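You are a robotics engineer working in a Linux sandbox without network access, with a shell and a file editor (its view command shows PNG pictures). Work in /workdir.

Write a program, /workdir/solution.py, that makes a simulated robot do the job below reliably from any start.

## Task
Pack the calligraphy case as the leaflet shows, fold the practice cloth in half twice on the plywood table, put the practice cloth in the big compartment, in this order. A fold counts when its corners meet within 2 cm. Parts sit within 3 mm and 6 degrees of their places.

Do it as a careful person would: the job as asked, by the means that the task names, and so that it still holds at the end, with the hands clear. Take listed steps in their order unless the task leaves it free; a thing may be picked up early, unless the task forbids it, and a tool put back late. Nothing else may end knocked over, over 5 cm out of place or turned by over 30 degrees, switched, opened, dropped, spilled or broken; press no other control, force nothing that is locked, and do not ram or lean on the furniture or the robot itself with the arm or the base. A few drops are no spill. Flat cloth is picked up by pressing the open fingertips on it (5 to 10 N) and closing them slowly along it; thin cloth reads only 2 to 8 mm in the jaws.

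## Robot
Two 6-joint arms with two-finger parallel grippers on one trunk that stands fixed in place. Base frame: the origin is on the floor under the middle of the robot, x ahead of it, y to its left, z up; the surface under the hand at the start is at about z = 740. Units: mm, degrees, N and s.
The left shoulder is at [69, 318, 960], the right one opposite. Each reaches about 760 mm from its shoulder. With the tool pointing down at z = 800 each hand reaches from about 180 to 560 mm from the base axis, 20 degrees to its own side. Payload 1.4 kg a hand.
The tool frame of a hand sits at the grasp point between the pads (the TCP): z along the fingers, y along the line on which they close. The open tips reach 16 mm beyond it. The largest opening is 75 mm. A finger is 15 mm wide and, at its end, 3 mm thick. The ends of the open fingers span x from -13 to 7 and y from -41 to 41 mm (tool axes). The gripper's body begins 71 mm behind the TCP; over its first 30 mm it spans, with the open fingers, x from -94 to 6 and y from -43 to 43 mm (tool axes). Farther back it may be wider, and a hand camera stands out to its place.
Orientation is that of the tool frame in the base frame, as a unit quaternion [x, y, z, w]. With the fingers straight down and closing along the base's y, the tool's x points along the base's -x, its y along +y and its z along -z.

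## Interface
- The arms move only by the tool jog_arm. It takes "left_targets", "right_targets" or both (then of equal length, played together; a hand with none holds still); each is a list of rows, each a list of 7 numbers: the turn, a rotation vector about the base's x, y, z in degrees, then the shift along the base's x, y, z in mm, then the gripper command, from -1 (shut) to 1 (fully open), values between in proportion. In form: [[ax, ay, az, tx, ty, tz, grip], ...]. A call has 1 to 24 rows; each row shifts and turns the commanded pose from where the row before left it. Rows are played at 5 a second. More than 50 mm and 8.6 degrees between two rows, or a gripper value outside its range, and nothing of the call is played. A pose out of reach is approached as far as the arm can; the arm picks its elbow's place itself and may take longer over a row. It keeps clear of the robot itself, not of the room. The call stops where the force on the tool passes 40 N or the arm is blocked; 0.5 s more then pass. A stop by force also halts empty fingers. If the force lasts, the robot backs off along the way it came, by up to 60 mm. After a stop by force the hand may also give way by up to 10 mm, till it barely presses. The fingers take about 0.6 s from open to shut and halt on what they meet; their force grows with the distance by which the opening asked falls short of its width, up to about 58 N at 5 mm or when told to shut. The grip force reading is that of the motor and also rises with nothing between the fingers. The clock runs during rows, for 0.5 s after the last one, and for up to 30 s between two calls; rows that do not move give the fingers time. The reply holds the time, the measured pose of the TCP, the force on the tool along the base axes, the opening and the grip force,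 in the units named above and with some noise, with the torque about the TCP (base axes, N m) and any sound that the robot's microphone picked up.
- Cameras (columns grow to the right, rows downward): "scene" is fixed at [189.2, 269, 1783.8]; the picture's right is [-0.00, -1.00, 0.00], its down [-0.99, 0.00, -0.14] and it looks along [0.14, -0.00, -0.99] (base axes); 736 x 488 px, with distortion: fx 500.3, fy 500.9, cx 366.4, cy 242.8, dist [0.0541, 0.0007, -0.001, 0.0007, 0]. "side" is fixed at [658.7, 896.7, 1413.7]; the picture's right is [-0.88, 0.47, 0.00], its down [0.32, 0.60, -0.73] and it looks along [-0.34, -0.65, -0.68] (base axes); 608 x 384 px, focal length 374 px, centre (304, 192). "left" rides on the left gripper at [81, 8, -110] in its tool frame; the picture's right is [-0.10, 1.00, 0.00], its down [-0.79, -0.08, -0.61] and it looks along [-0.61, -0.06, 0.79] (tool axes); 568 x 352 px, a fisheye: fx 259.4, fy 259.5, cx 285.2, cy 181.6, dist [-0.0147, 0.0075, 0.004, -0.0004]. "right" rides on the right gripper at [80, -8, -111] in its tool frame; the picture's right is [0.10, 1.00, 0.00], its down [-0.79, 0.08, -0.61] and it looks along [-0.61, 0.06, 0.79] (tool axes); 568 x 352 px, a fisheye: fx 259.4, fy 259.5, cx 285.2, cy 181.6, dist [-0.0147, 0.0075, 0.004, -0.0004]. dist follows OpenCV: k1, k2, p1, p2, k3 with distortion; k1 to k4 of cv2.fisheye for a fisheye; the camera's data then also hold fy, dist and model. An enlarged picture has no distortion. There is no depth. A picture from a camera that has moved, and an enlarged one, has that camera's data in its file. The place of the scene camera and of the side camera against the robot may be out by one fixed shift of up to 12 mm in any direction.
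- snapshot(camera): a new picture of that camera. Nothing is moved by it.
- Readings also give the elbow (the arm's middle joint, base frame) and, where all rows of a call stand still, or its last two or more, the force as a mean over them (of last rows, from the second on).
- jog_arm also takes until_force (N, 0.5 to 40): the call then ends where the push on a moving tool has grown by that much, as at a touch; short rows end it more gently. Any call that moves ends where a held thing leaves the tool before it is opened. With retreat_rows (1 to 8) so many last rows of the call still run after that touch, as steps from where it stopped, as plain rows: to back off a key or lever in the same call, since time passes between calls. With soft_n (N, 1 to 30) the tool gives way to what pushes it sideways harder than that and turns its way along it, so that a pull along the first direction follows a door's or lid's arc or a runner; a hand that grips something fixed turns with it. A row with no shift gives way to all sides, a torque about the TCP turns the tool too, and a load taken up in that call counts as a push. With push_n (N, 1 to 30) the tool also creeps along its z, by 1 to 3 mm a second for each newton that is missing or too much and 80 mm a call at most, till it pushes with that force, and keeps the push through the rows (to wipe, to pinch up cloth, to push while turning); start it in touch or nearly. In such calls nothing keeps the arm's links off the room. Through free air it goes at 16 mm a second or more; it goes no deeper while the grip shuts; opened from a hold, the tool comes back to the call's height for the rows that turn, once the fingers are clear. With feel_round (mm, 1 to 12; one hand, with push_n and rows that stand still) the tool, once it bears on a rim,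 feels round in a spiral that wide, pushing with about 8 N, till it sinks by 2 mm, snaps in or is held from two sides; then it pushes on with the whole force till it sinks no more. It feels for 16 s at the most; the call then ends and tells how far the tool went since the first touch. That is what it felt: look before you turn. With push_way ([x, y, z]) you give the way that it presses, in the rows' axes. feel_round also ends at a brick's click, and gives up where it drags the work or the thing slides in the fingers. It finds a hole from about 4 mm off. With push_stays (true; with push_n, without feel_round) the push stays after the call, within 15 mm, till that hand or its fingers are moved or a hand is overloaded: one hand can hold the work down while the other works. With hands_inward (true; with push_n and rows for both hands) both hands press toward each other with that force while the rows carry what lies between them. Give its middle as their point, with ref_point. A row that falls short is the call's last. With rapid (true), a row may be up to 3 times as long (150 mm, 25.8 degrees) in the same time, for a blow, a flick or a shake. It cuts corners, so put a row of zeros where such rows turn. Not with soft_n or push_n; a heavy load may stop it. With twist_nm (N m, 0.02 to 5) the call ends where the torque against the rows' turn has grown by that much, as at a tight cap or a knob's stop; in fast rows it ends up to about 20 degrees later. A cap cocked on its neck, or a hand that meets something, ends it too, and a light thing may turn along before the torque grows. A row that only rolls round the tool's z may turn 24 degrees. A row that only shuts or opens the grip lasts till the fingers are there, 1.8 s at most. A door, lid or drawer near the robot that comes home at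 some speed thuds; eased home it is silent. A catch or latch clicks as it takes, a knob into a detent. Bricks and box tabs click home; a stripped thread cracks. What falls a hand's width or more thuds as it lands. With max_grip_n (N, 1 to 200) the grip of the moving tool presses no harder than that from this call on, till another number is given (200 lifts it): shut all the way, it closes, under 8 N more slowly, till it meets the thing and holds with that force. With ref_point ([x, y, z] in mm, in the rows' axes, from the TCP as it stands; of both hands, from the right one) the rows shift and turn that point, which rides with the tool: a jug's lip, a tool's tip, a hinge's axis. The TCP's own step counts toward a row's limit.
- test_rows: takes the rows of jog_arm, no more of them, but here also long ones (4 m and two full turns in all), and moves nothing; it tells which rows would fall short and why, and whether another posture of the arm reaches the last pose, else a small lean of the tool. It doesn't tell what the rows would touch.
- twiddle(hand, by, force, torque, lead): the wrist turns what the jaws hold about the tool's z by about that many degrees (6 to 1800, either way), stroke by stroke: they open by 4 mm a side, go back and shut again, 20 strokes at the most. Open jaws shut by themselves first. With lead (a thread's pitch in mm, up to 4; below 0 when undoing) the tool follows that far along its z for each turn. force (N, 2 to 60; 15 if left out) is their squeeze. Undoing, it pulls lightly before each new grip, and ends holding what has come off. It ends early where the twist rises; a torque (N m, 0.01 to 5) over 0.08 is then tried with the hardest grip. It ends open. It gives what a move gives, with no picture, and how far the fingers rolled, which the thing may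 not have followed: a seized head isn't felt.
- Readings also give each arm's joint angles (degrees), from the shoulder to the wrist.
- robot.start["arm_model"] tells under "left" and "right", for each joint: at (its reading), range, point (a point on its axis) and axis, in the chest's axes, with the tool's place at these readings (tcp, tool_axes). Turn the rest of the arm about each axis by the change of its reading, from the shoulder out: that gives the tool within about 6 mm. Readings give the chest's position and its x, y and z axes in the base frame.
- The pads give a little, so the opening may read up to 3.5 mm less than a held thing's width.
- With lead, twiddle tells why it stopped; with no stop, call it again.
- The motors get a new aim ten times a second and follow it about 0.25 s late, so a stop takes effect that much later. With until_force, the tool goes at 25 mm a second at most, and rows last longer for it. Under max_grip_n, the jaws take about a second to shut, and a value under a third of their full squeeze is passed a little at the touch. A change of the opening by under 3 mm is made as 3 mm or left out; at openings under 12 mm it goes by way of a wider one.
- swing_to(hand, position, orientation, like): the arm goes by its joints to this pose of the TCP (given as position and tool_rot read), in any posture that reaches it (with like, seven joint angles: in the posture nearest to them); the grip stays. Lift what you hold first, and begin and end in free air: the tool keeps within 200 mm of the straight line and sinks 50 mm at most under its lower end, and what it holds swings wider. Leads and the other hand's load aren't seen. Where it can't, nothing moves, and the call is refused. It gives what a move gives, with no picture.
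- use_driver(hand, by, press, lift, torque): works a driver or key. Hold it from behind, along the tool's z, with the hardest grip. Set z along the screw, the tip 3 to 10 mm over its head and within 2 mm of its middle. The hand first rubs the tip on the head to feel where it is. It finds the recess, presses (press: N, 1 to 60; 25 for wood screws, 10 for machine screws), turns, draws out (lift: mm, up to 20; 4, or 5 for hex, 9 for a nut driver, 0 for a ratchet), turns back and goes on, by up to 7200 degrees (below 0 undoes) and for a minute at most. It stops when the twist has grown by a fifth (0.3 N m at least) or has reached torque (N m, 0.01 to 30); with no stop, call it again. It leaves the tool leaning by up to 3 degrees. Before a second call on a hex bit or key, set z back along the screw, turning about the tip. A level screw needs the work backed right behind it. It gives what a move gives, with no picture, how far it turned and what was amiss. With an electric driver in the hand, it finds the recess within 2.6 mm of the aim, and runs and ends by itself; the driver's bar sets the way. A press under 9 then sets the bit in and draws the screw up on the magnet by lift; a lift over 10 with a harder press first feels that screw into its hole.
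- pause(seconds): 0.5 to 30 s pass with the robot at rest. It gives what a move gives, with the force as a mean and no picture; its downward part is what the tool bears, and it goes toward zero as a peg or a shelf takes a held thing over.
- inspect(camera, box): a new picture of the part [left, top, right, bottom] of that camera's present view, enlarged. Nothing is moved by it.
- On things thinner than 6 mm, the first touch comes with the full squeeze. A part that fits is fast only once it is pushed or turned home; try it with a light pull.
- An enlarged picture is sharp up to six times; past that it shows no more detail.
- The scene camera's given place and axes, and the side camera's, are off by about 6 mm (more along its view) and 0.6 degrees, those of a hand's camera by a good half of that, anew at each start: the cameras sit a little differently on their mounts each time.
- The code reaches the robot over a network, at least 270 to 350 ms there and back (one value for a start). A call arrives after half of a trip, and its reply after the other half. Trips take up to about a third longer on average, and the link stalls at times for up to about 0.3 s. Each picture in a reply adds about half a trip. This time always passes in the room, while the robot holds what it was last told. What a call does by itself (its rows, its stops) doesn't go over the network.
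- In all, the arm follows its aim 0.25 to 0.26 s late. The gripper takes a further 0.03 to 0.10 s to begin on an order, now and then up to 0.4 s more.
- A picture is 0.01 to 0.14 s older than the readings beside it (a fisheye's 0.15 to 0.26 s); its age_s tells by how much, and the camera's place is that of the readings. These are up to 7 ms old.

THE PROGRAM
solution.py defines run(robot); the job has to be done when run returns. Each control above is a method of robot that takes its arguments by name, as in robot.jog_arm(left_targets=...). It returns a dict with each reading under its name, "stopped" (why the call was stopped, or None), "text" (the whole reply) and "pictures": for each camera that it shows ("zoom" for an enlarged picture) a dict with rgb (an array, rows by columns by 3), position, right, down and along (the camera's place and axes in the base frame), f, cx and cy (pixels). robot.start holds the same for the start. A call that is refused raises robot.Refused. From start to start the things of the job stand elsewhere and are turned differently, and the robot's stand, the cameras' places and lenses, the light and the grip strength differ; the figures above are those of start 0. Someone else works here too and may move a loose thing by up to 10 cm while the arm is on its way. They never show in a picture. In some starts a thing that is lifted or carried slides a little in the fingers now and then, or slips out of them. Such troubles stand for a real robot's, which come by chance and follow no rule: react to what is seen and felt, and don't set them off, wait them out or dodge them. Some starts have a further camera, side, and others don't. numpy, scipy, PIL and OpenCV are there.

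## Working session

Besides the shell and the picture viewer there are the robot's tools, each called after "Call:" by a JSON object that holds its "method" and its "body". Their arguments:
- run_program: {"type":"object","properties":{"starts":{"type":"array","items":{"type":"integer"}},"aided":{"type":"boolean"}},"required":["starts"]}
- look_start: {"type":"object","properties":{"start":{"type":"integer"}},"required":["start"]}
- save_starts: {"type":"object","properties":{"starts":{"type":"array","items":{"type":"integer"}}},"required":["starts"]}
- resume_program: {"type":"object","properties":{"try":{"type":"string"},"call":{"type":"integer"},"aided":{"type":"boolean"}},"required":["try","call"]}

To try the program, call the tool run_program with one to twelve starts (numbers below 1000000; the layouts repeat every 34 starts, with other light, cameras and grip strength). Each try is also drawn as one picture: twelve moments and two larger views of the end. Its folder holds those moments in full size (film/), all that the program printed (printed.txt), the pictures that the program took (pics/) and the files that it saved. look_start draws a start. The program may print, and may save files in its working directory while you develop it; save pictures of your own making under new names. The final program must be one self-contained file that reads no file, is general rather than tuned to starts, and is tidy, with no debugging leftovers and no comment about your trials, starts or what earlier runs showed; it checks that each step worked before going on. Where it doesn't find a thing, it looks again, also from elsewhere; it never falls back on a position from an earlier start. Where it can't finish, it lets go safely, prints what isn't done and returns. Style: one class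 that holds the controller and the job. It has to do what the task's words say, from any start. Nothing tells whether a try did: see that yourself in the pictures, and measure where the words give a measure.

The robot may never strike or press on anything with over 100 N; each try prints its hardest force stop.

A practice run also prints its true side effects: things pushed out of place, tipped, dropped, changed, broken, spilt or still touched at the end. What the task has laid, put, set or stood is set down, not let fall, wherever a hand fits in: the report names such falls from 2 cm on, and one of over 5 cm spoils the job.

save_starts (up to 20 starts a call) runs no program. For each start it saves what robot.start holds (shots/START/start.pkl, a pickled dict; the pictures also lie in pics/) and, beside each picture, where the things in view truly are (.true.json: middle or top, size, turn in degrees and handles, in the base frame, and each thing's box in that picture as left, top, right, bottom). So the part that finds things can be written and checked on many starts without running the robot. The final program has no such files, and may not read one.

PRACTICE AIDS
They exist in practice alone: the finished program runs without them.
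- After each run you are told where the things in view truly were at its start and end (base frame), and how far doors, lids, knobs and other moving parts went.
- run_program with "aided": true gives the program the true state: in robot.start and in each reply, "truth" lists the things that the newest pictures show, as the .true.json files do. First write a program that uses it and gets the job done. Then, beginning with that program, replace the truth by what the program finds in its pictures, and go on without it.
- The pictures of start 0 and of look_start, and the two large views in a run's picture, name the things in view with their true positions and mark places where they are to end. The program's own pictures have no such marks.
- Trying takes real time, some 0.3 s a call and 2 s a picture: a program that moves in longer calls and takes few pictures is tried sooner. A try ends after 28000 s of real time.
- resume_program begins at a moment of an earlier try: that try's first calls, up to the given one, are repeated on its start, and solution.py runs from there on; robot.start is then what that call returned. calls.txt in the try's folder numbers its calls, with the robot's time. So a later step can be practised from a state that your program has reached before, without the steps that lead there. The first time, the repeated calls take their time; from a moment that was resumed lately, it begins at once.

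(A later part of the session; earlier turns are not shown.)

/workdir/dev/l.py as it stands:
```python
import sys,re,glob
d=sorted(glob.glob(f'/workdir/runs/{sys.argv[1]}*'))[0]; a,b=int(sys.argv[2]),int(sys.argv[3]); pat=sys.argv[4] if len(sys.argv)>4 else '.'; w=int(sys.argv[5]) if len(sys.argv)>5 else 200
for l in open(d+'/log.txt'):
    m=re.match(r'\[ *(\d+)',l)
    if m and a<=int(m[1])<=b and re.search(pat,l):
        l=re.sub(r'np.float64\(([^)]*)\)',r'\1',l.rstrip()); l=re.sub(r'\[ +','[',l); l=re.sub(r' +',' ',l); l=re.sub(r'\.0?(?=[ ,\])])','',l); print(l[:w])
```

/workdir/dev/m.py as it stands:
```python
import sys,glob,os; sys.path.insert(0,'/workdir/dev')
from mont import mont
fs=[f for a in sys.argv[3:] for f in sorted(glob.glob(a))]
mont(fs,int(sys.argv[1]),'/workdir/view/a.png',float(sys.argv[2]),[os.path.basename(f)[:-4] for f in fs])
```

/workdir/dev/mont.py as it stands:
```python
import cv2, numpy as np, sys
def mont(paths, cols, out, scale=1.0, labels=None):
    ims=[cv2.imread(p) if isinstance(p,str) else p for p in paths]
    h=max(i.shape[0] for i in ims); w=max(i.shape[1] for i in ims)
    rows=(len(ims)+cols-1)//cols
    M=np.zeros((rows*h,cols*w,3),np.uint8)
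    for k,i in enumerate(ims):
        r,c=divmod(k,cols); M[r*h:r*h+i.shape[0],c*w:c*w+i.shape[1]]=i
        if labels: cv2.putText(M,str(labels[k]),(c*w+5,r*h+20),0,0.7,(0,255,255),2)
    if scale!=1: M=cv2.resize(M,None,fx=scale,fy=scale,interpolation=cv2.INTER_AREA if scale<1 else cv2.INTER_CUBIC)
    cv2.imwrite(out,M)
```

```bash
cd /workdir && python dev/l.py 048_start8 86 101 'hold|move right|gap' 240; python dev/l.py 048_start8 118 126 'hold' 240;  python dev/l.py 048_start0 107 122 'hold' 240; ls runs/048_start8/ov | sed -n 5,14p; python dev/m.py 2 0.6 'runs/048_start8/ov/008[2-9]*' 'runs/048_start8/ov/009*' 'runs/048_start8/ov/0100*'
```

```text
[86 130] gap right 0 -> 17.5
[88 130] hold right True [45] [1] change [0.47 -0.15 0.36 0.4 -0.62 -0.05] cpu 0.01 true [([309, 628, 749], -150, 0), ([336, -97, 752], 25, 90)] est [344.3 -101.6 752.3] yaw 58.3 lean 90.0
[88 130] PICK paperweight True gap 17.5
[89 134] move right to [325.7 -131.2 795.7] err [4.6 2.6 3.9] [0.6 -1.1 0.2] lead [-0.3 -1.7 -1.2 -1 1.5 0.6] gap 17.5
[92 145] move right to [407.2 -106.4 848.9] err [-0.7 1.8 1.9] [0.2 0.1 -0 ] lead [0.1 0.6 0.1 -1.3 3.3 -0.3] gap 17.5
[94 145] hold right True [30] [1] change [0.02 -12.36 -0.13 -9.89 -0.11 -4.57] beside 184.18 above 100.8 off [9.4 89.21 9.68 -54.13 -158.59 46.21] cpu 0.06 true [([309, 628, 749], -150, 0), ([397, -91, 812], 90, 90)] est [405 -107.1 810.7] 
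[95 150] move right to [407.3 -104.5 834.1] err [1.6 0.1 2 ] [0 -0.7 -0.1] lead [0.4 0.6 0.2 -0.8 2.1 -0.6] gap 17.5
[96 152] move right to [407.3 -104.5 825.6] err [2.9 0.1 2.1] [0.1 -1.3 0 ] lead [0.1 0.6 -1.2 -0.2 3.6 0.6] gap 17.5
[97 154] gap right 42 -> 42.2
[98 156] move right to [410.8 -102.2 880.2] err [1.2 0.4 1 ] [0 -0.3 0.3] lead [-0.4 -1.4 -0.4 0.2 -0.1 0.2] gap 42.2
[120 188] hold right True [50] [0.98] change [0.25 -0.4 0.48 0.36 -0.35 -0.12] cpu 0.02 true [([309, 628, 749], -150, 0), ([403, -104, 752], -142, 90)] est [412.3 -109.3 752.2] yaw 88.9 lean 90.1
[109 167] hold right True [49] [1] change [0.49 -0.25 0.78 0.49 -0.65 -0.09] cpu 0.01 true [([331, -42, 752], -16, 90), ([473, 623, 758], -90, 0)] est [331.5 -44.1 752 ] yaw 59.2 lean 90.2
[114 181] hold right True [33] [1] change [0.02 -12.54 -0.19 -9.43 -0.1 -3.71] beside 138.37 above 99.1 off [9.49 89.92 9.69 -6.37 -125.4 44.37] cpu 0.05 true [([461, -79, 812], 90, 91), ([473, 623, 758], -90, 0)] est [460.1 -89.9 808.9] ya
0069_hold.jpg
0078_rec.jpg
0082_rec.jpg
0088_hold.jpg
0094_hold.jpg
0100_rec.jpg
0104_rec.jpg
0111_rec.jpg
0114_rec.jpg
0120_hold.jpg
```

View /workdir/view/a.png

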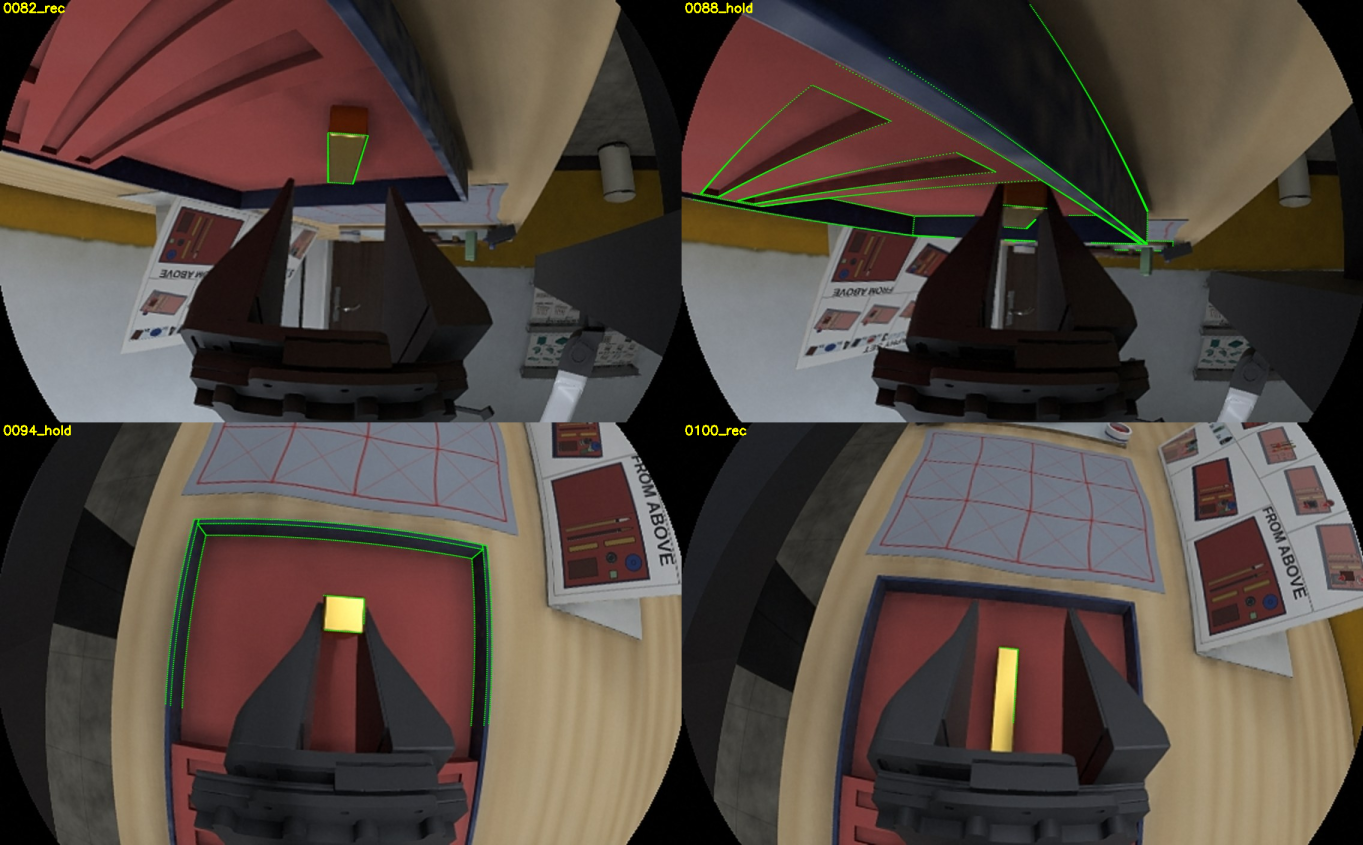

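```bash
cd /workdir; wc -l src/*; cat solution.py; cat dev/sol_pack.py; cat dev/build.py
```

```text
   189 src/10_geometry.py
   293 src/20_vision.py
   193 src/30_things.py
    60 src/35_ground.py
   324 src/37_search.py
   148 src/38_cloth_model.py
   382 src/40_control.py
    78 src/50_find.py
   404 src/60_parts.py
   235 src/70_cloth.py
  2306 total
import sys; sys.path.insert(0,'/workdir/dev')
from trace_ import *
import re
WHAT={16:(4,8),26:(5,7,9),3:(2,3,5),0:(2,3),8:(2,3,5),33:(4,8),31:(4,9),13:(0,9),15:(8,),21:(5,7)}
def work(job):
    job.prepare(); checkpoint(job,'p0')
    for k in WHAT[int(re.search(r'start(\d+)',os.getcwd()).group(1))%34]:
        job.pack(job.parts[k]); checkpoint(job,f'after{k}')
def run(robot): guarded(robot,work)
import sys; sys.path.insert(0,'/workdir/dev')
from trace_ import *
def work(job):
    job.prepare()
    for k,part in enumerate(job.parts):
        checkpoint(job,f'p{k}')
        job.pack(part)
    checkpoint(job,'packed')
def run(robot): guarded(robot,work)
import glob
open('/workdir/dev/main.py','w').write(''.join(open(f).read() for f in sorted(glob.glob('/workdir/src/[0-9]*.py'))))
```

```bash
cd /workdir; cat src/10_geometry.py src/20_vision.py
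```

```text
"""Pack the calligraphy case, fold the practice cloth twice and lay it in the big compartment.

The scene camera defines the world, with the table top at z = TABLE. Each arm is calibrated
against that world from what its own camera sees, and stays so through a Kalman filter. Things are
measured by fitting the edges of their solid models to the pictures. The left hand brings each part
to the big compartment, where the right hand takes it over and seats it. Both hands fold the cloth.

Units are mm, degrees and N. Poses are 4 x 4 matrices; most helpers also take stacks of them.
"""
from types import SimpleNamespace as Record

import cv2
import numpy as np
from scipy.ndimage import gaussian_filter1d
from scipy.spatial import ConvexHull
from scipy.spatial.transform import Rotation

cv2.setNumThreads(1)

X, Y, Z = 0, 1, 2
TABLE = 740.0
UP = np.array([0.0, 0.0, 1.0])


# ---------------------------------------------------------------------------------------- geometry

def norm(v):
    return np.linalg.norm(v, axis=-1)


def unit(v):
    return v / np.maximum(norm(v), 1e-9)[..., None]


def turn(axis, angle):
    a = np.radians(np.asarray(angle, float))
    T = np.broadcast_to(np.eye(4), a.shape + (4, 4)).copy()
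    i, j = (axis + 1) % 3, (axis + 2) % 3
    T[..., i, i] = T[..., j, j] = np.cos(a)
    T[..., j, i], T[..., i, j] = np.sin(a), -np.sin(a)
    return T


def shift(p):
    p = np.asarray(p, float)
    T = np.broadcast_to(np.eye(4), p.shape[:-1] + (4, 4)).copy()
    T[..., :3, 3] = p
    return T


def lift(height):
    return shift(np.multiply.outer(height, UP))


def origin(T):
    return T[..., :3, 3]


def inverse(T):
    out = np.broadcast_to(np.eye(4), T.shape).copy()
    out[..., :3, :3] = np.swapaxes(T[..., :3, :3], -1, -2)
    out[..., :3, 3] = -np.einsum('...ji,...j->...i', T[..., :3, :3], origin(T))
    return out


def apply(T, points):
    """One point or an array of points, carried by one pose or by each of a stack."""
    points = np.asarray(points, float)
    offset = origin(T) if points.ndim == 1 else origin(T)[..., None, :]
    return points @ np.swapaxes(T[..., :3, :3], -1, -2) + offset


def twist(v):
    """The pose of a rotation vector followed by a shift."""
    T = shift(v[3:])
    T[:3, :3] = Rotation.from_rotvec(v[:3], degrees=True).as_matrix()
    return T


def untwist(T):
    turned = Rotation.from_matrix(T[..., :3, :3]).as_rotvec(degrees=True)
    return np.concatenate([turned, origin(T)], -1)


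def heading(v):
    return np.degrees(np.arctan2(v[..., 1], v[..., 0]))


def angle_between(a, b):
    return np.degrees(np.arccos(np.clip((unit(a) * unit(b)).sum(-1), -1, 1)))


def grid(*axes):
    """All combinations of the given values, one array for each argument."""
    return [a.ravel() for a in np.meshgrid(*axes, indexing='ij')]


# -------------------------------------------------------------------------------------- kinematics

SIDE = {'left': 1, 'right': -1}
DOWN = turn(Y, 180)
JOINT_AXES = (Z, Y, Y, Y, X, Z)
LINKS = ((20, 0, 0), (0, 0, 264), (245, 0, 60), (0, 0, -74), (0, 0, 0))
WRIST = np.array([-44.0, 0.0, -166.3])
JOINT_LOW = np.array([-135.0, -84, -64, -173, -82, -113])
JOINT_HIGH = np.array([135.0, 113, 81, -7, 82, 113])
PARKED = np.array([75.0, 10, 0, -12, 0, 0])

# How far a command must lead a joint to move it against its friction, backward and forward, and
# the stiffness of the joints in N m a radian.
LEADS = np.array([[-0.35, -1.27, -0.9, -0.72, -0.72, -0.7], [0.35, 0.93, 0.66, 0.72, 0.72, 0.7]])
STIFFNESS = np.array([80.0, 80, 80, 10, 10, 10])

# An arm's errors, six numbers each: joint offsets, their local part, bending under the hand's
# weight, backlash, the place of the shoulder and the place of the tool.
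OFFSET, LOCAL, BEND, LASH, BASE, TOOL = (slice(k, k + 6) for k in range(0, 36, 6))
ERROR_MEAN = np.r_[np.zeros(12), 0, 0, 0, 0.65, 0.65, 0, -0.18, -0.1, -0.03, -0.2, -0.2, -0.45,
                   np.zeros(12)]
ERROR_SPREAD = np.r_[1, 1.5, 1.5, 2.5, 2, 2, 0.08, 0.1, 0.1, 0.2, 0.2, 0.25,
                     0, 0.05, 0.05, 0.25, 0.3, 0, 0.04, 0.05, 0.05, 0.1, 0.1, 0.2,
                     0.7, 0.9, 0.3, 9, 6, 5, 0.4, 0.4, 0.4, 2, 2, 4]


def shoulder(hand):
    return np.array([60.0, 300.0 * SIDE[hand], 960.0])


def chain(hand, q):
    """The frames of the six joints and of the tool."""
    frames = [shift(shoulder(hand)) @ turn(Z, q[..., 0])]
    for j, link in enumerate(LINKS, 1):
        frames.append(frames[-1] @ shift(link) @ turn(JOINT_AXES[j], q[..., j]))
    return frames + [frames[-1] @ DOWN @ shift(-WRIST)]


def forward(hand, q):
    return chain(hand, q)[-1]


def backward(hand, T):
    """The joint angles of a tool pose, with the elbow up; NaN out of reach."""
    wrist = apply(T, WRIST) - shoulder(hand)
    azimuth = heading(wrist)
    M = turn(Z, -azimuth) @ T @ DOWN
    sway = np.arcsin(np.clip(-M[..., 1, 2], -1, 1))
    pitch = np.arctan2(M[..., 0, 2], M[..., 2, 2])
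    roll = np.arctan2(M[..., 1, 0], M[..., 1, 1])
    out = norm(wrist[..., :2]) - 20 + 74 * np.sin(pitch)
    up = wrist[..., 2] + 74 * np.cos(pitch)
    upper, fore, span = 264.0, np.hypot(245, 60), np.hypot(out, up)
    with np.errstate(invalid='ignore'):
        rise = np.arccos((upper ** 2 + span ** 2 - fore ** 2) / (2 * upper * span))
        bend = np.arccos((upper ** 2 + fore ** 2 - span ** 2) / (2 * upper * fore))
    q1 = np.pi / 2 - np.arctan2(up, out) - rise
    q2 = np.pi / 2 + np.arctan2(60, 245) - bend
    return np.degrees(np.stack([np.radians(azimuth), q1, q2, pitch - q1 - q2, sway, roll], -1))


def levers(hand, q, point):
    """How far a point in tool axes rises for a radian of each joint."""
    frames = chain(hand, q)
    point = apply(frames[-1], point)
    return np.stack([np.cross(F[..., :3, axis], point - origin(F))[..., 2]
                     for F, axis in zip(frames, JOINT_AXES)], -1)


def joint_errors(hand, q, errors):
    """What the links' true angles differ from the readings by, backlash aside."""
    return errors[OFFSET] + errors[LOCAL] - errors[BEND] * levers(hand, q, WRIST + 75 * UP) / 100


def stand(hand, errors):
    return shift(shoulder(hand)) @ twist(errors[BASE]) @ shift(-shoulder(hand))


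def true_pose(hand, links, errors):
    """Where the tool truly is at these true angles of the links."""
    return stand(hand, errors) @ forward(hand, links) @ twist(errors[TOOL])


def true_links(hand, T, errors):
    return backward(hand, inverse(stand(hand, errors)) @ T @ inverse(twist(errors[TOOL])))


def hand_pose(position, yaw=0, tilt=0):
    """The tool turned by yaw from closing along y, its fingers tilted away from its camera."""
    return shift(position) @ turn(Z, yaw) @ turn(Y, -np.asarray(tilt, float)) @ DOWN


# ------------------------------------------------------------------------------------------ shapes

def rectangle(length, width, z, at=(0, 0)):
    corners = ((1, 1), (-1, 1), (-1, -1), (1, -1))
    return np.array([[at[0] + a * length / 2, at[1] + b * width / 2, z] for a, b in corners], float)


def block(length, width, bottom, top, at=(0, 0)):
    return np.vstack([rectangle(length, width, z, at) for z in (bottom, top)])


def circle(radius, z, at=(0, 0), count=32):
    a = np.arange(count) * 2 * np.pi / count
    return np.c_[at[0] + radius * np.cos(a), at[1] + radius * np.sin(a), np.full(count, float(z))]


def lathe(*profile, count=32):
    return np.vstack([circle(radius, z, count=count) for radius, z in profile])


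def make_shape(solids, marks=()):
    """A union of convex solids (point sets), with the edges that can show in a picture.

    A mark is a closed line on the surface: its points, the normal of its face (None for a band
    round the shape) and its polarity (1 if it is darker inside, else 0).
    """
    planes, edges = [], []
    for points in solids:
        hull = ConvexHull(points)
        planes.append(np.unique(hull.equations.round(5), axis=0))
        for i, (corners, neighbours) in enumerate(zip(hull.simplices, hull.neighbors)):
            for k, j in enumerate(neighbours):
                n1, n2 = hull.equations[i, :3], hull.equations[j, :3]
                if j > i and n1 @ n2 < 0.9999:
                    a, b = points[np.delete(corners, k)]
                    if np.cross(n1, n2) @ (b - a) < 0:
                        a, b = b, a
                    edges.append([*a, *b, *n1, *n2, n1 @ n2 < 0.8, 0])
    for points, normal, polarity in marks:
        for a, b in zip(points, np.roll(points, -1, 0)):
            n = unit((a + b) / 2 - points.mean(0)) if normal is None else normal
            edges.append([*a, *b, *n, *n, 1, polarity])
    e = np.array(edges, float)
    return Record(solids=list(solids), points=np.vstack(solids), planes=planes, a=e[:, :3],
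                  b=e[:, 3:6], n1=e[:, 6:9], n2=e[:, 9:12], sharp=e[:, 12] > 0, polarity=e[:, 13],
                  polished=False, rounded=0.0)


def skin(shape, spacing):
    """Points spread over the surfaces of a shape's solids, in no order."""
    points = [shape.points]
    for solid in shape.solids:
        for a, b, c in solid[ConvexHull(solid).simplices]:
            steps = np.linspace(0, 1, 2 + int(norm(np.array([b - a, c - a, c - b])).max() / spacing))
            u, v = grid(steps, steps)
            points.append((a + np.outer(u, b - a) + np.outer(v, c - a))[u + v < 1.001])
    points = np.vstack(points)
    kept = np.unique(np.round(points / spacing), axis=0, return_index=True)[1]
    return points[np.random.default_rng(0).permutation(kept)]


def ray_depth(shape, eye, rays):
    """How far each unit ray from the eye goes before it enters the shape; infinite if it misses."""
    depth = np.full(len(rays), np.inf)
    for planes in shape.planes:
        slope = rays @ planes[:, :3].T
        slope[np.abs(slope) < 1e-9] = 1e-9
        t = -(planes[:, :3] @ eye + planes[:, 3] + 0.05) / slope
        enter, leave = np.where(slope < 0, t, -np.inf).max(1), np.where(slope > 0, t, np.inf).min(1)
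        depth = np.where((enter < leave) & (leave > 0), np.minimum(depth, enter), depth)
    return depth


def hidden(body, eye, points):
    """Which of the points the body hides from the eye."""
    back = inverse(body.pose)
    eye = apply(back, eye)
    sight = apply(back, points) - eye
    rays, out = unit(sight), np.zeros(len(points), bool)
    centre = body.shape.points.mean(0)
    near = norm(np.cross(centre - eye, rays)) < norm(body.shape.points - centre).max()
    if near.any():
        out[near] = ray_depth(body.shape, eye, rays[near]) < norm(sight[near]) - 0.4
    return out


# ---------------------------------------------------------------------------------------- pictures

def camera_pose(picture):
    T = shift(picture['position'])
    axes = np.array([picture[k] for k in ('right', 'down', 'along')], float).T
    T[:3, :3] = Rotation.from_matrix(axes).as_matrix()
    return T


def make_view(picture, carrier, mount=np.eye(4), white=None, blockers=()):
    """A picture from a camera that sits at mount on a carrier (anything with a pose).

    The blockers are shapes that ride on the carrier and hide part of the picture.
    """
    smooth = cv2.GaussianBlur((picture['rgb'].astype(np.float32) / 255) ** 0.75, (0, 0), 0.7)
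    return Record(picture=picture, image=smooth, carrier=carrier, mount=mount, white=white,
                  blockers=blockers)


def riders(view):
    return [Record(shape=shape, pose=view.carrier.pose) for shape in view.blockers]


def eye_pose(view):
    return view.carrier.pose @ view.mount


def pixels(lens, points):
    """The pixel indices of points given in the camera's axes."""
    x, y, z = np.moveaxis(points, -1, 0)
    k = lens.get('dist')
    if lens.get('model') == 'fisheye':
        r = np.hypot(x, y) + 1e-12
        t = np.arctan2(r, z)
        scale = t * np.polyval([*k[3::-1], 1], t * t) / r
        u, v = x * scale, y * scale
    else:
        u, v = x / np.maximum(z, 1), y / np.maximum(z, 1)
        if lens.get('model') == 'radial':
            r2 = u * u + v * v
            scale = np.polyval([k[4], k[1], k[0], 1], r2)
            u, v = (u * scale + 2 * k[2] * u * v + k[3] * (r2 + 2 * u * u),
                    v * scale + 2 * k[3] * u * v + k[2] * (r2 + 2 * v * v))
    f = lens['f']
    return np.stack([f * u + lens['cx'], lens.get('fy', f) * v + lens['cy']], -1) - 0.5


def project(view, points):
    return pixels(view.picture, apply(inverse(eye_pose(view)), points))


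def in_picture(view, uv, margin=3):
    lens = view.picture
    size = np.array(lens['rgb'].shape[1::-1])
    inside = ((uv > margin) & (uv < size - 1 - margin)).all(-1)
    if lens.get('model') == 'fisheye':
        inside &= norm(uv - (lens['cx'], lens['cy'])) < 1.08 * lens['f'] - margin
    return inside


def sample(image, uv):
    """The image at a two-dimensional array of pixel positions."""
    uv = uv.astype(np.float32)
    return cv2.remap(image, uv[..., 0], uv[..., 1], cv2.INTER_LINEAR,
                     borderMode=cv2.BORDER_REPLICATE)


def outline(view, body, spacing, others=()):
    """Points along the body's visible edges, spacing pixels apart, and their outward normals.

    The sides of a polished body mirror the ground, so only the edges of its top count.
    """
    shape, to_camera = body.shape, inverse(eye_pose(view)) @ body.pose
    eye = origin(inverse(to_camera))
    sight = unit(eye - shape.a)
    f1, f2 = (sight * shape.n1).sum(1), (sight * shape.n2).sum(1)
    rim = (f1 > 0) != (f2 > 0)
    shown = rim | (shape.sharp & (f1 > 0.05) & (f2 > 0.05))
    if shape.polished:
        shown &= np.maximum(shape.n1 @ body.pose[2, :3], shape.n2 @ body.pose[2, :3]) > 0.5
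    shown = np.flatnonzero(shown)
    along = shape.b - shape.a
    lengths = norm(along[shown]) * view.picture['f'] / norm(eye - (shape.a + along / 2)[shown])
    ends = np.cumsum(lengths)
    stations = np.arange(spacing / 2, lengths.sum(), spacing)
    k = np.searchsorted(ends, stations)
    edge = shown[k]
    points = shape.b[edge] - along[edge] * ((ends[k] - stations) / lengths[k])[:, None]
    seen = apply(to_camera, points)
    uv = pixels(view.picture, seen)
    keep = np.flatnonzero((seen[:, 2] > 20) & in_picture(view, uv))
    for other in [body, *riders(view), *(b for b in others if b is not body)]:
        keep = keep[~hidden(other, origin(eye_pose(view)), apply(body.pose, points[keep]))]
    edge = edge[keep]
    way = unit(along[edge]) * np.where(f1[edge] > 0, 0.1, -0.1)[:, None]
    ahead = pixels(view.picture, seen[keep] + way @ to_camera[:3, :3].T)
    return Record(points=points[keep], uv=uv[keep], rim=rim[edge], polarity=shape.polarity[edge],
                  normal=unit(ahead - uv[keep])[:, ::-1] * [-1, 1])


def seek_edges(view, line, reach):
    """For each outline point: how far along its normal the likeliest edge lies, and its weight."""
    steps = np.arange(-reach - 1, reach + 1.01, 0.5)
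    across = line.uv[:, None] + steps[:, None] * line.normal[:, None]
    tangent = line.normal[:, None, ::-1] * [1, -1]
    profile = sum(sample(view.image, across + k * tangent) for k in (-1.2, 0, 1.2)) / 3
    change = profile[:, 2:] - profile[:, :-2]
    slope = np.where(line.polarity[:, None] * change.sum(2) < 0, 0, norm(change))
    middle, steps = slope[:, 1:-1], steps[2:-2]
    peaks = (middle >= slope[:, :-2]) & (middle > slope[:, 2:]) & (middle > 0.006)
    merit = peaks * np.sqrt(middle) * np.exp(-(steps / reach) ** 2)
    row, k = np.arange(len(merit)), merit.argmax(1)
    before, peak, after = slope[row, k], slope[row, k + 1], slope[row, k + 2]
    offset = steps[k] + 0.25 * (before - after) / np.minimum(before - 2 * peak + after, -1e-9)
    weight = np.where(merit[row, k] > 0, np.minimum(1, peak / 0.03), 0)
    return np.where(weight > 0, offset, 0), weight


def doubt_about(pose, frame, spreads):
    """The covariance, in a pose's own axes, of turns about and shifts along the axes of a frame."""
    T = inverse(pose) @ frame
    carry = np.kron(np.eye(2), T[:3, :3])
    carry[3:, :3] = np.radians(np.cross(origin(T), T[:3, :3].T).T)
    return carry @ np.diag(np.square(spreads)) @ carry.T


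def unknown(thing, spread, prior=None):
    """A pose to be fitted, with its prior: six spreads, or a covariance, in its own axes."""
    spread = np.asarray(spread, float)
    covariance = np.diag(spread ** 2) if spread.ndim == 1 else spread
    return Record(thing=thing, prior=thing.pose if prior is None else prior,
                  weight=np.linalg.inv(covariance))


def align(views, bodies, unknowns, reaches, others=(), spacing=5):
    """Move the unknown poses (of bodies or camera carriers) till the bodies' edges meet the views'.

    Edges are sought within each of the reaches (pixels) in turn. Returns, for each body, how many
    outline points were in view and what share of them found its edge, and the information that
    the edges hold on the unknowns.
    """
    slots = {id(u.thing): slice(6 * k, 6 * k + 6) for k, u in enumerate(unknowns)}
    size = 6 * len(unknowns)
    information = np.zeros((size, size))
    for reach in reaches:
        found = []
        for view in views:
            for number, body in enumerate(bodies):
                line = outline(view, body, spacing, [*bodies, *others])
                if not len(line.uv):
                    continue
                offset, weight = seek_edges(view, line, reach)
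                world = apply(body.pose, line.points)
                slope = np.stack([((project(view, world + 0.05 * d) - line.uv) * line.normal).sum(1)
                                  for d in np.eye(3)], 1) / 0.05
                row = np.zeros((len(world), size))
                for thing, sign in ((body, 1), (view.carrier, -1)):
                    if id(thing) in slots:
                        own, lever = sign * slope @ thing.pose[:3, :3], apply(inverse(thing.pose), world)
                        row[:, slots[id(thing)]] = np.c_[np.radians(np.cross(lever, own)), own]
                leeway = np.maximum(1, body.shape.rounded * norm(slope))
                found.append((row, offset, weight, leeway, np.full(len(world), number)))
        if not found:
            return Record(count=np.zeros(len(bodies)), share=np.zeros(len(bodies)),
                          information=information)
        J, offset, weight, leeway, owner = map(np.concatenate, zip(*found))
        prior, pull, step = np.zeros((size, size)), np.zeros(size), np.zeros(size)
        for u in unknowns:
            k = slots[id(u.thing)]
            prior[k, k], pull[k] = u.weight, u.weight @ untwist(inverse(u.thing.pose) @ u.prior)
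        for narrowing in (2, 3, 4, 5):
            scale = max(0.7, reach / narrowing)
            trust = weight / (1 + ((offset - J @ step) / scale) ** 2) ** 2 * 0.3 / scale
            information = (J.T * trust) @ J
            step = np.linalg.solve(information + prior, (J.T * trust) @ offset + pull)
        for u in unknowns:
            u.thing.pose = u.thing.pose @ twist(step[slots[id(u.thing)]])
    met = np.minimum(1, 2 * weight) * (np.abs(offset - J @ step) < leeway)
    count = np.bincount(owner, minlength=len(bodies))
    return Record(count=count, share=np.bincount(owner, met, len(bodies)) / np.maximum(count, 1),
                  information=information)


def best_slide(view, bodies, span, others=(), spacing=9):
    """The shift of the bodies' outlines in the picture, within span pixels, that meets most edges."""
    lines = [outline(view, body, spacing, [*bodies, *others]) for body in bodies]
    uv, normal, polarity = (np.concatenate([getattr(line, key) for line in lines])
                            for key in ('uv', 'normal', 'polarity'))
    if not len(uv):
        return np.zeros(2)
    steps = np.linspace(-span, span, 2 * int(span / 1.5) + 1)
    slides = np.stack(grid(steps, steps), 1)
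    moved = uv + slides[:, None]
    change = sample(view.image, moved + 1.2 * normal) - sample(view.image, moved - 1.2 * normal)
    slope = np.where(polarity * change.sum(2) < 0, 0, norm(change))
    return slides[np.tanh(slope / 0.06).mean(1).argmax()]


def plan_view(view, low, high, z, cell):
    """The colours on the plane at height z, rows along x and columns along y; NaN where unseen."""
    xs, ys = np.arange(low[0], high[0], cell), np.arange(low[1], high[1], cell)
    points = np.stack(np.broadcast_arrays(xs[:, None], ys, z), -1)
    uv = project(view, points)
    colour = sample(view.picture['rgb'], uv).astype(np.float32) + 1
    return np.where(in_picture(view, uv, 0)[..., None], colour, np.nan)
```

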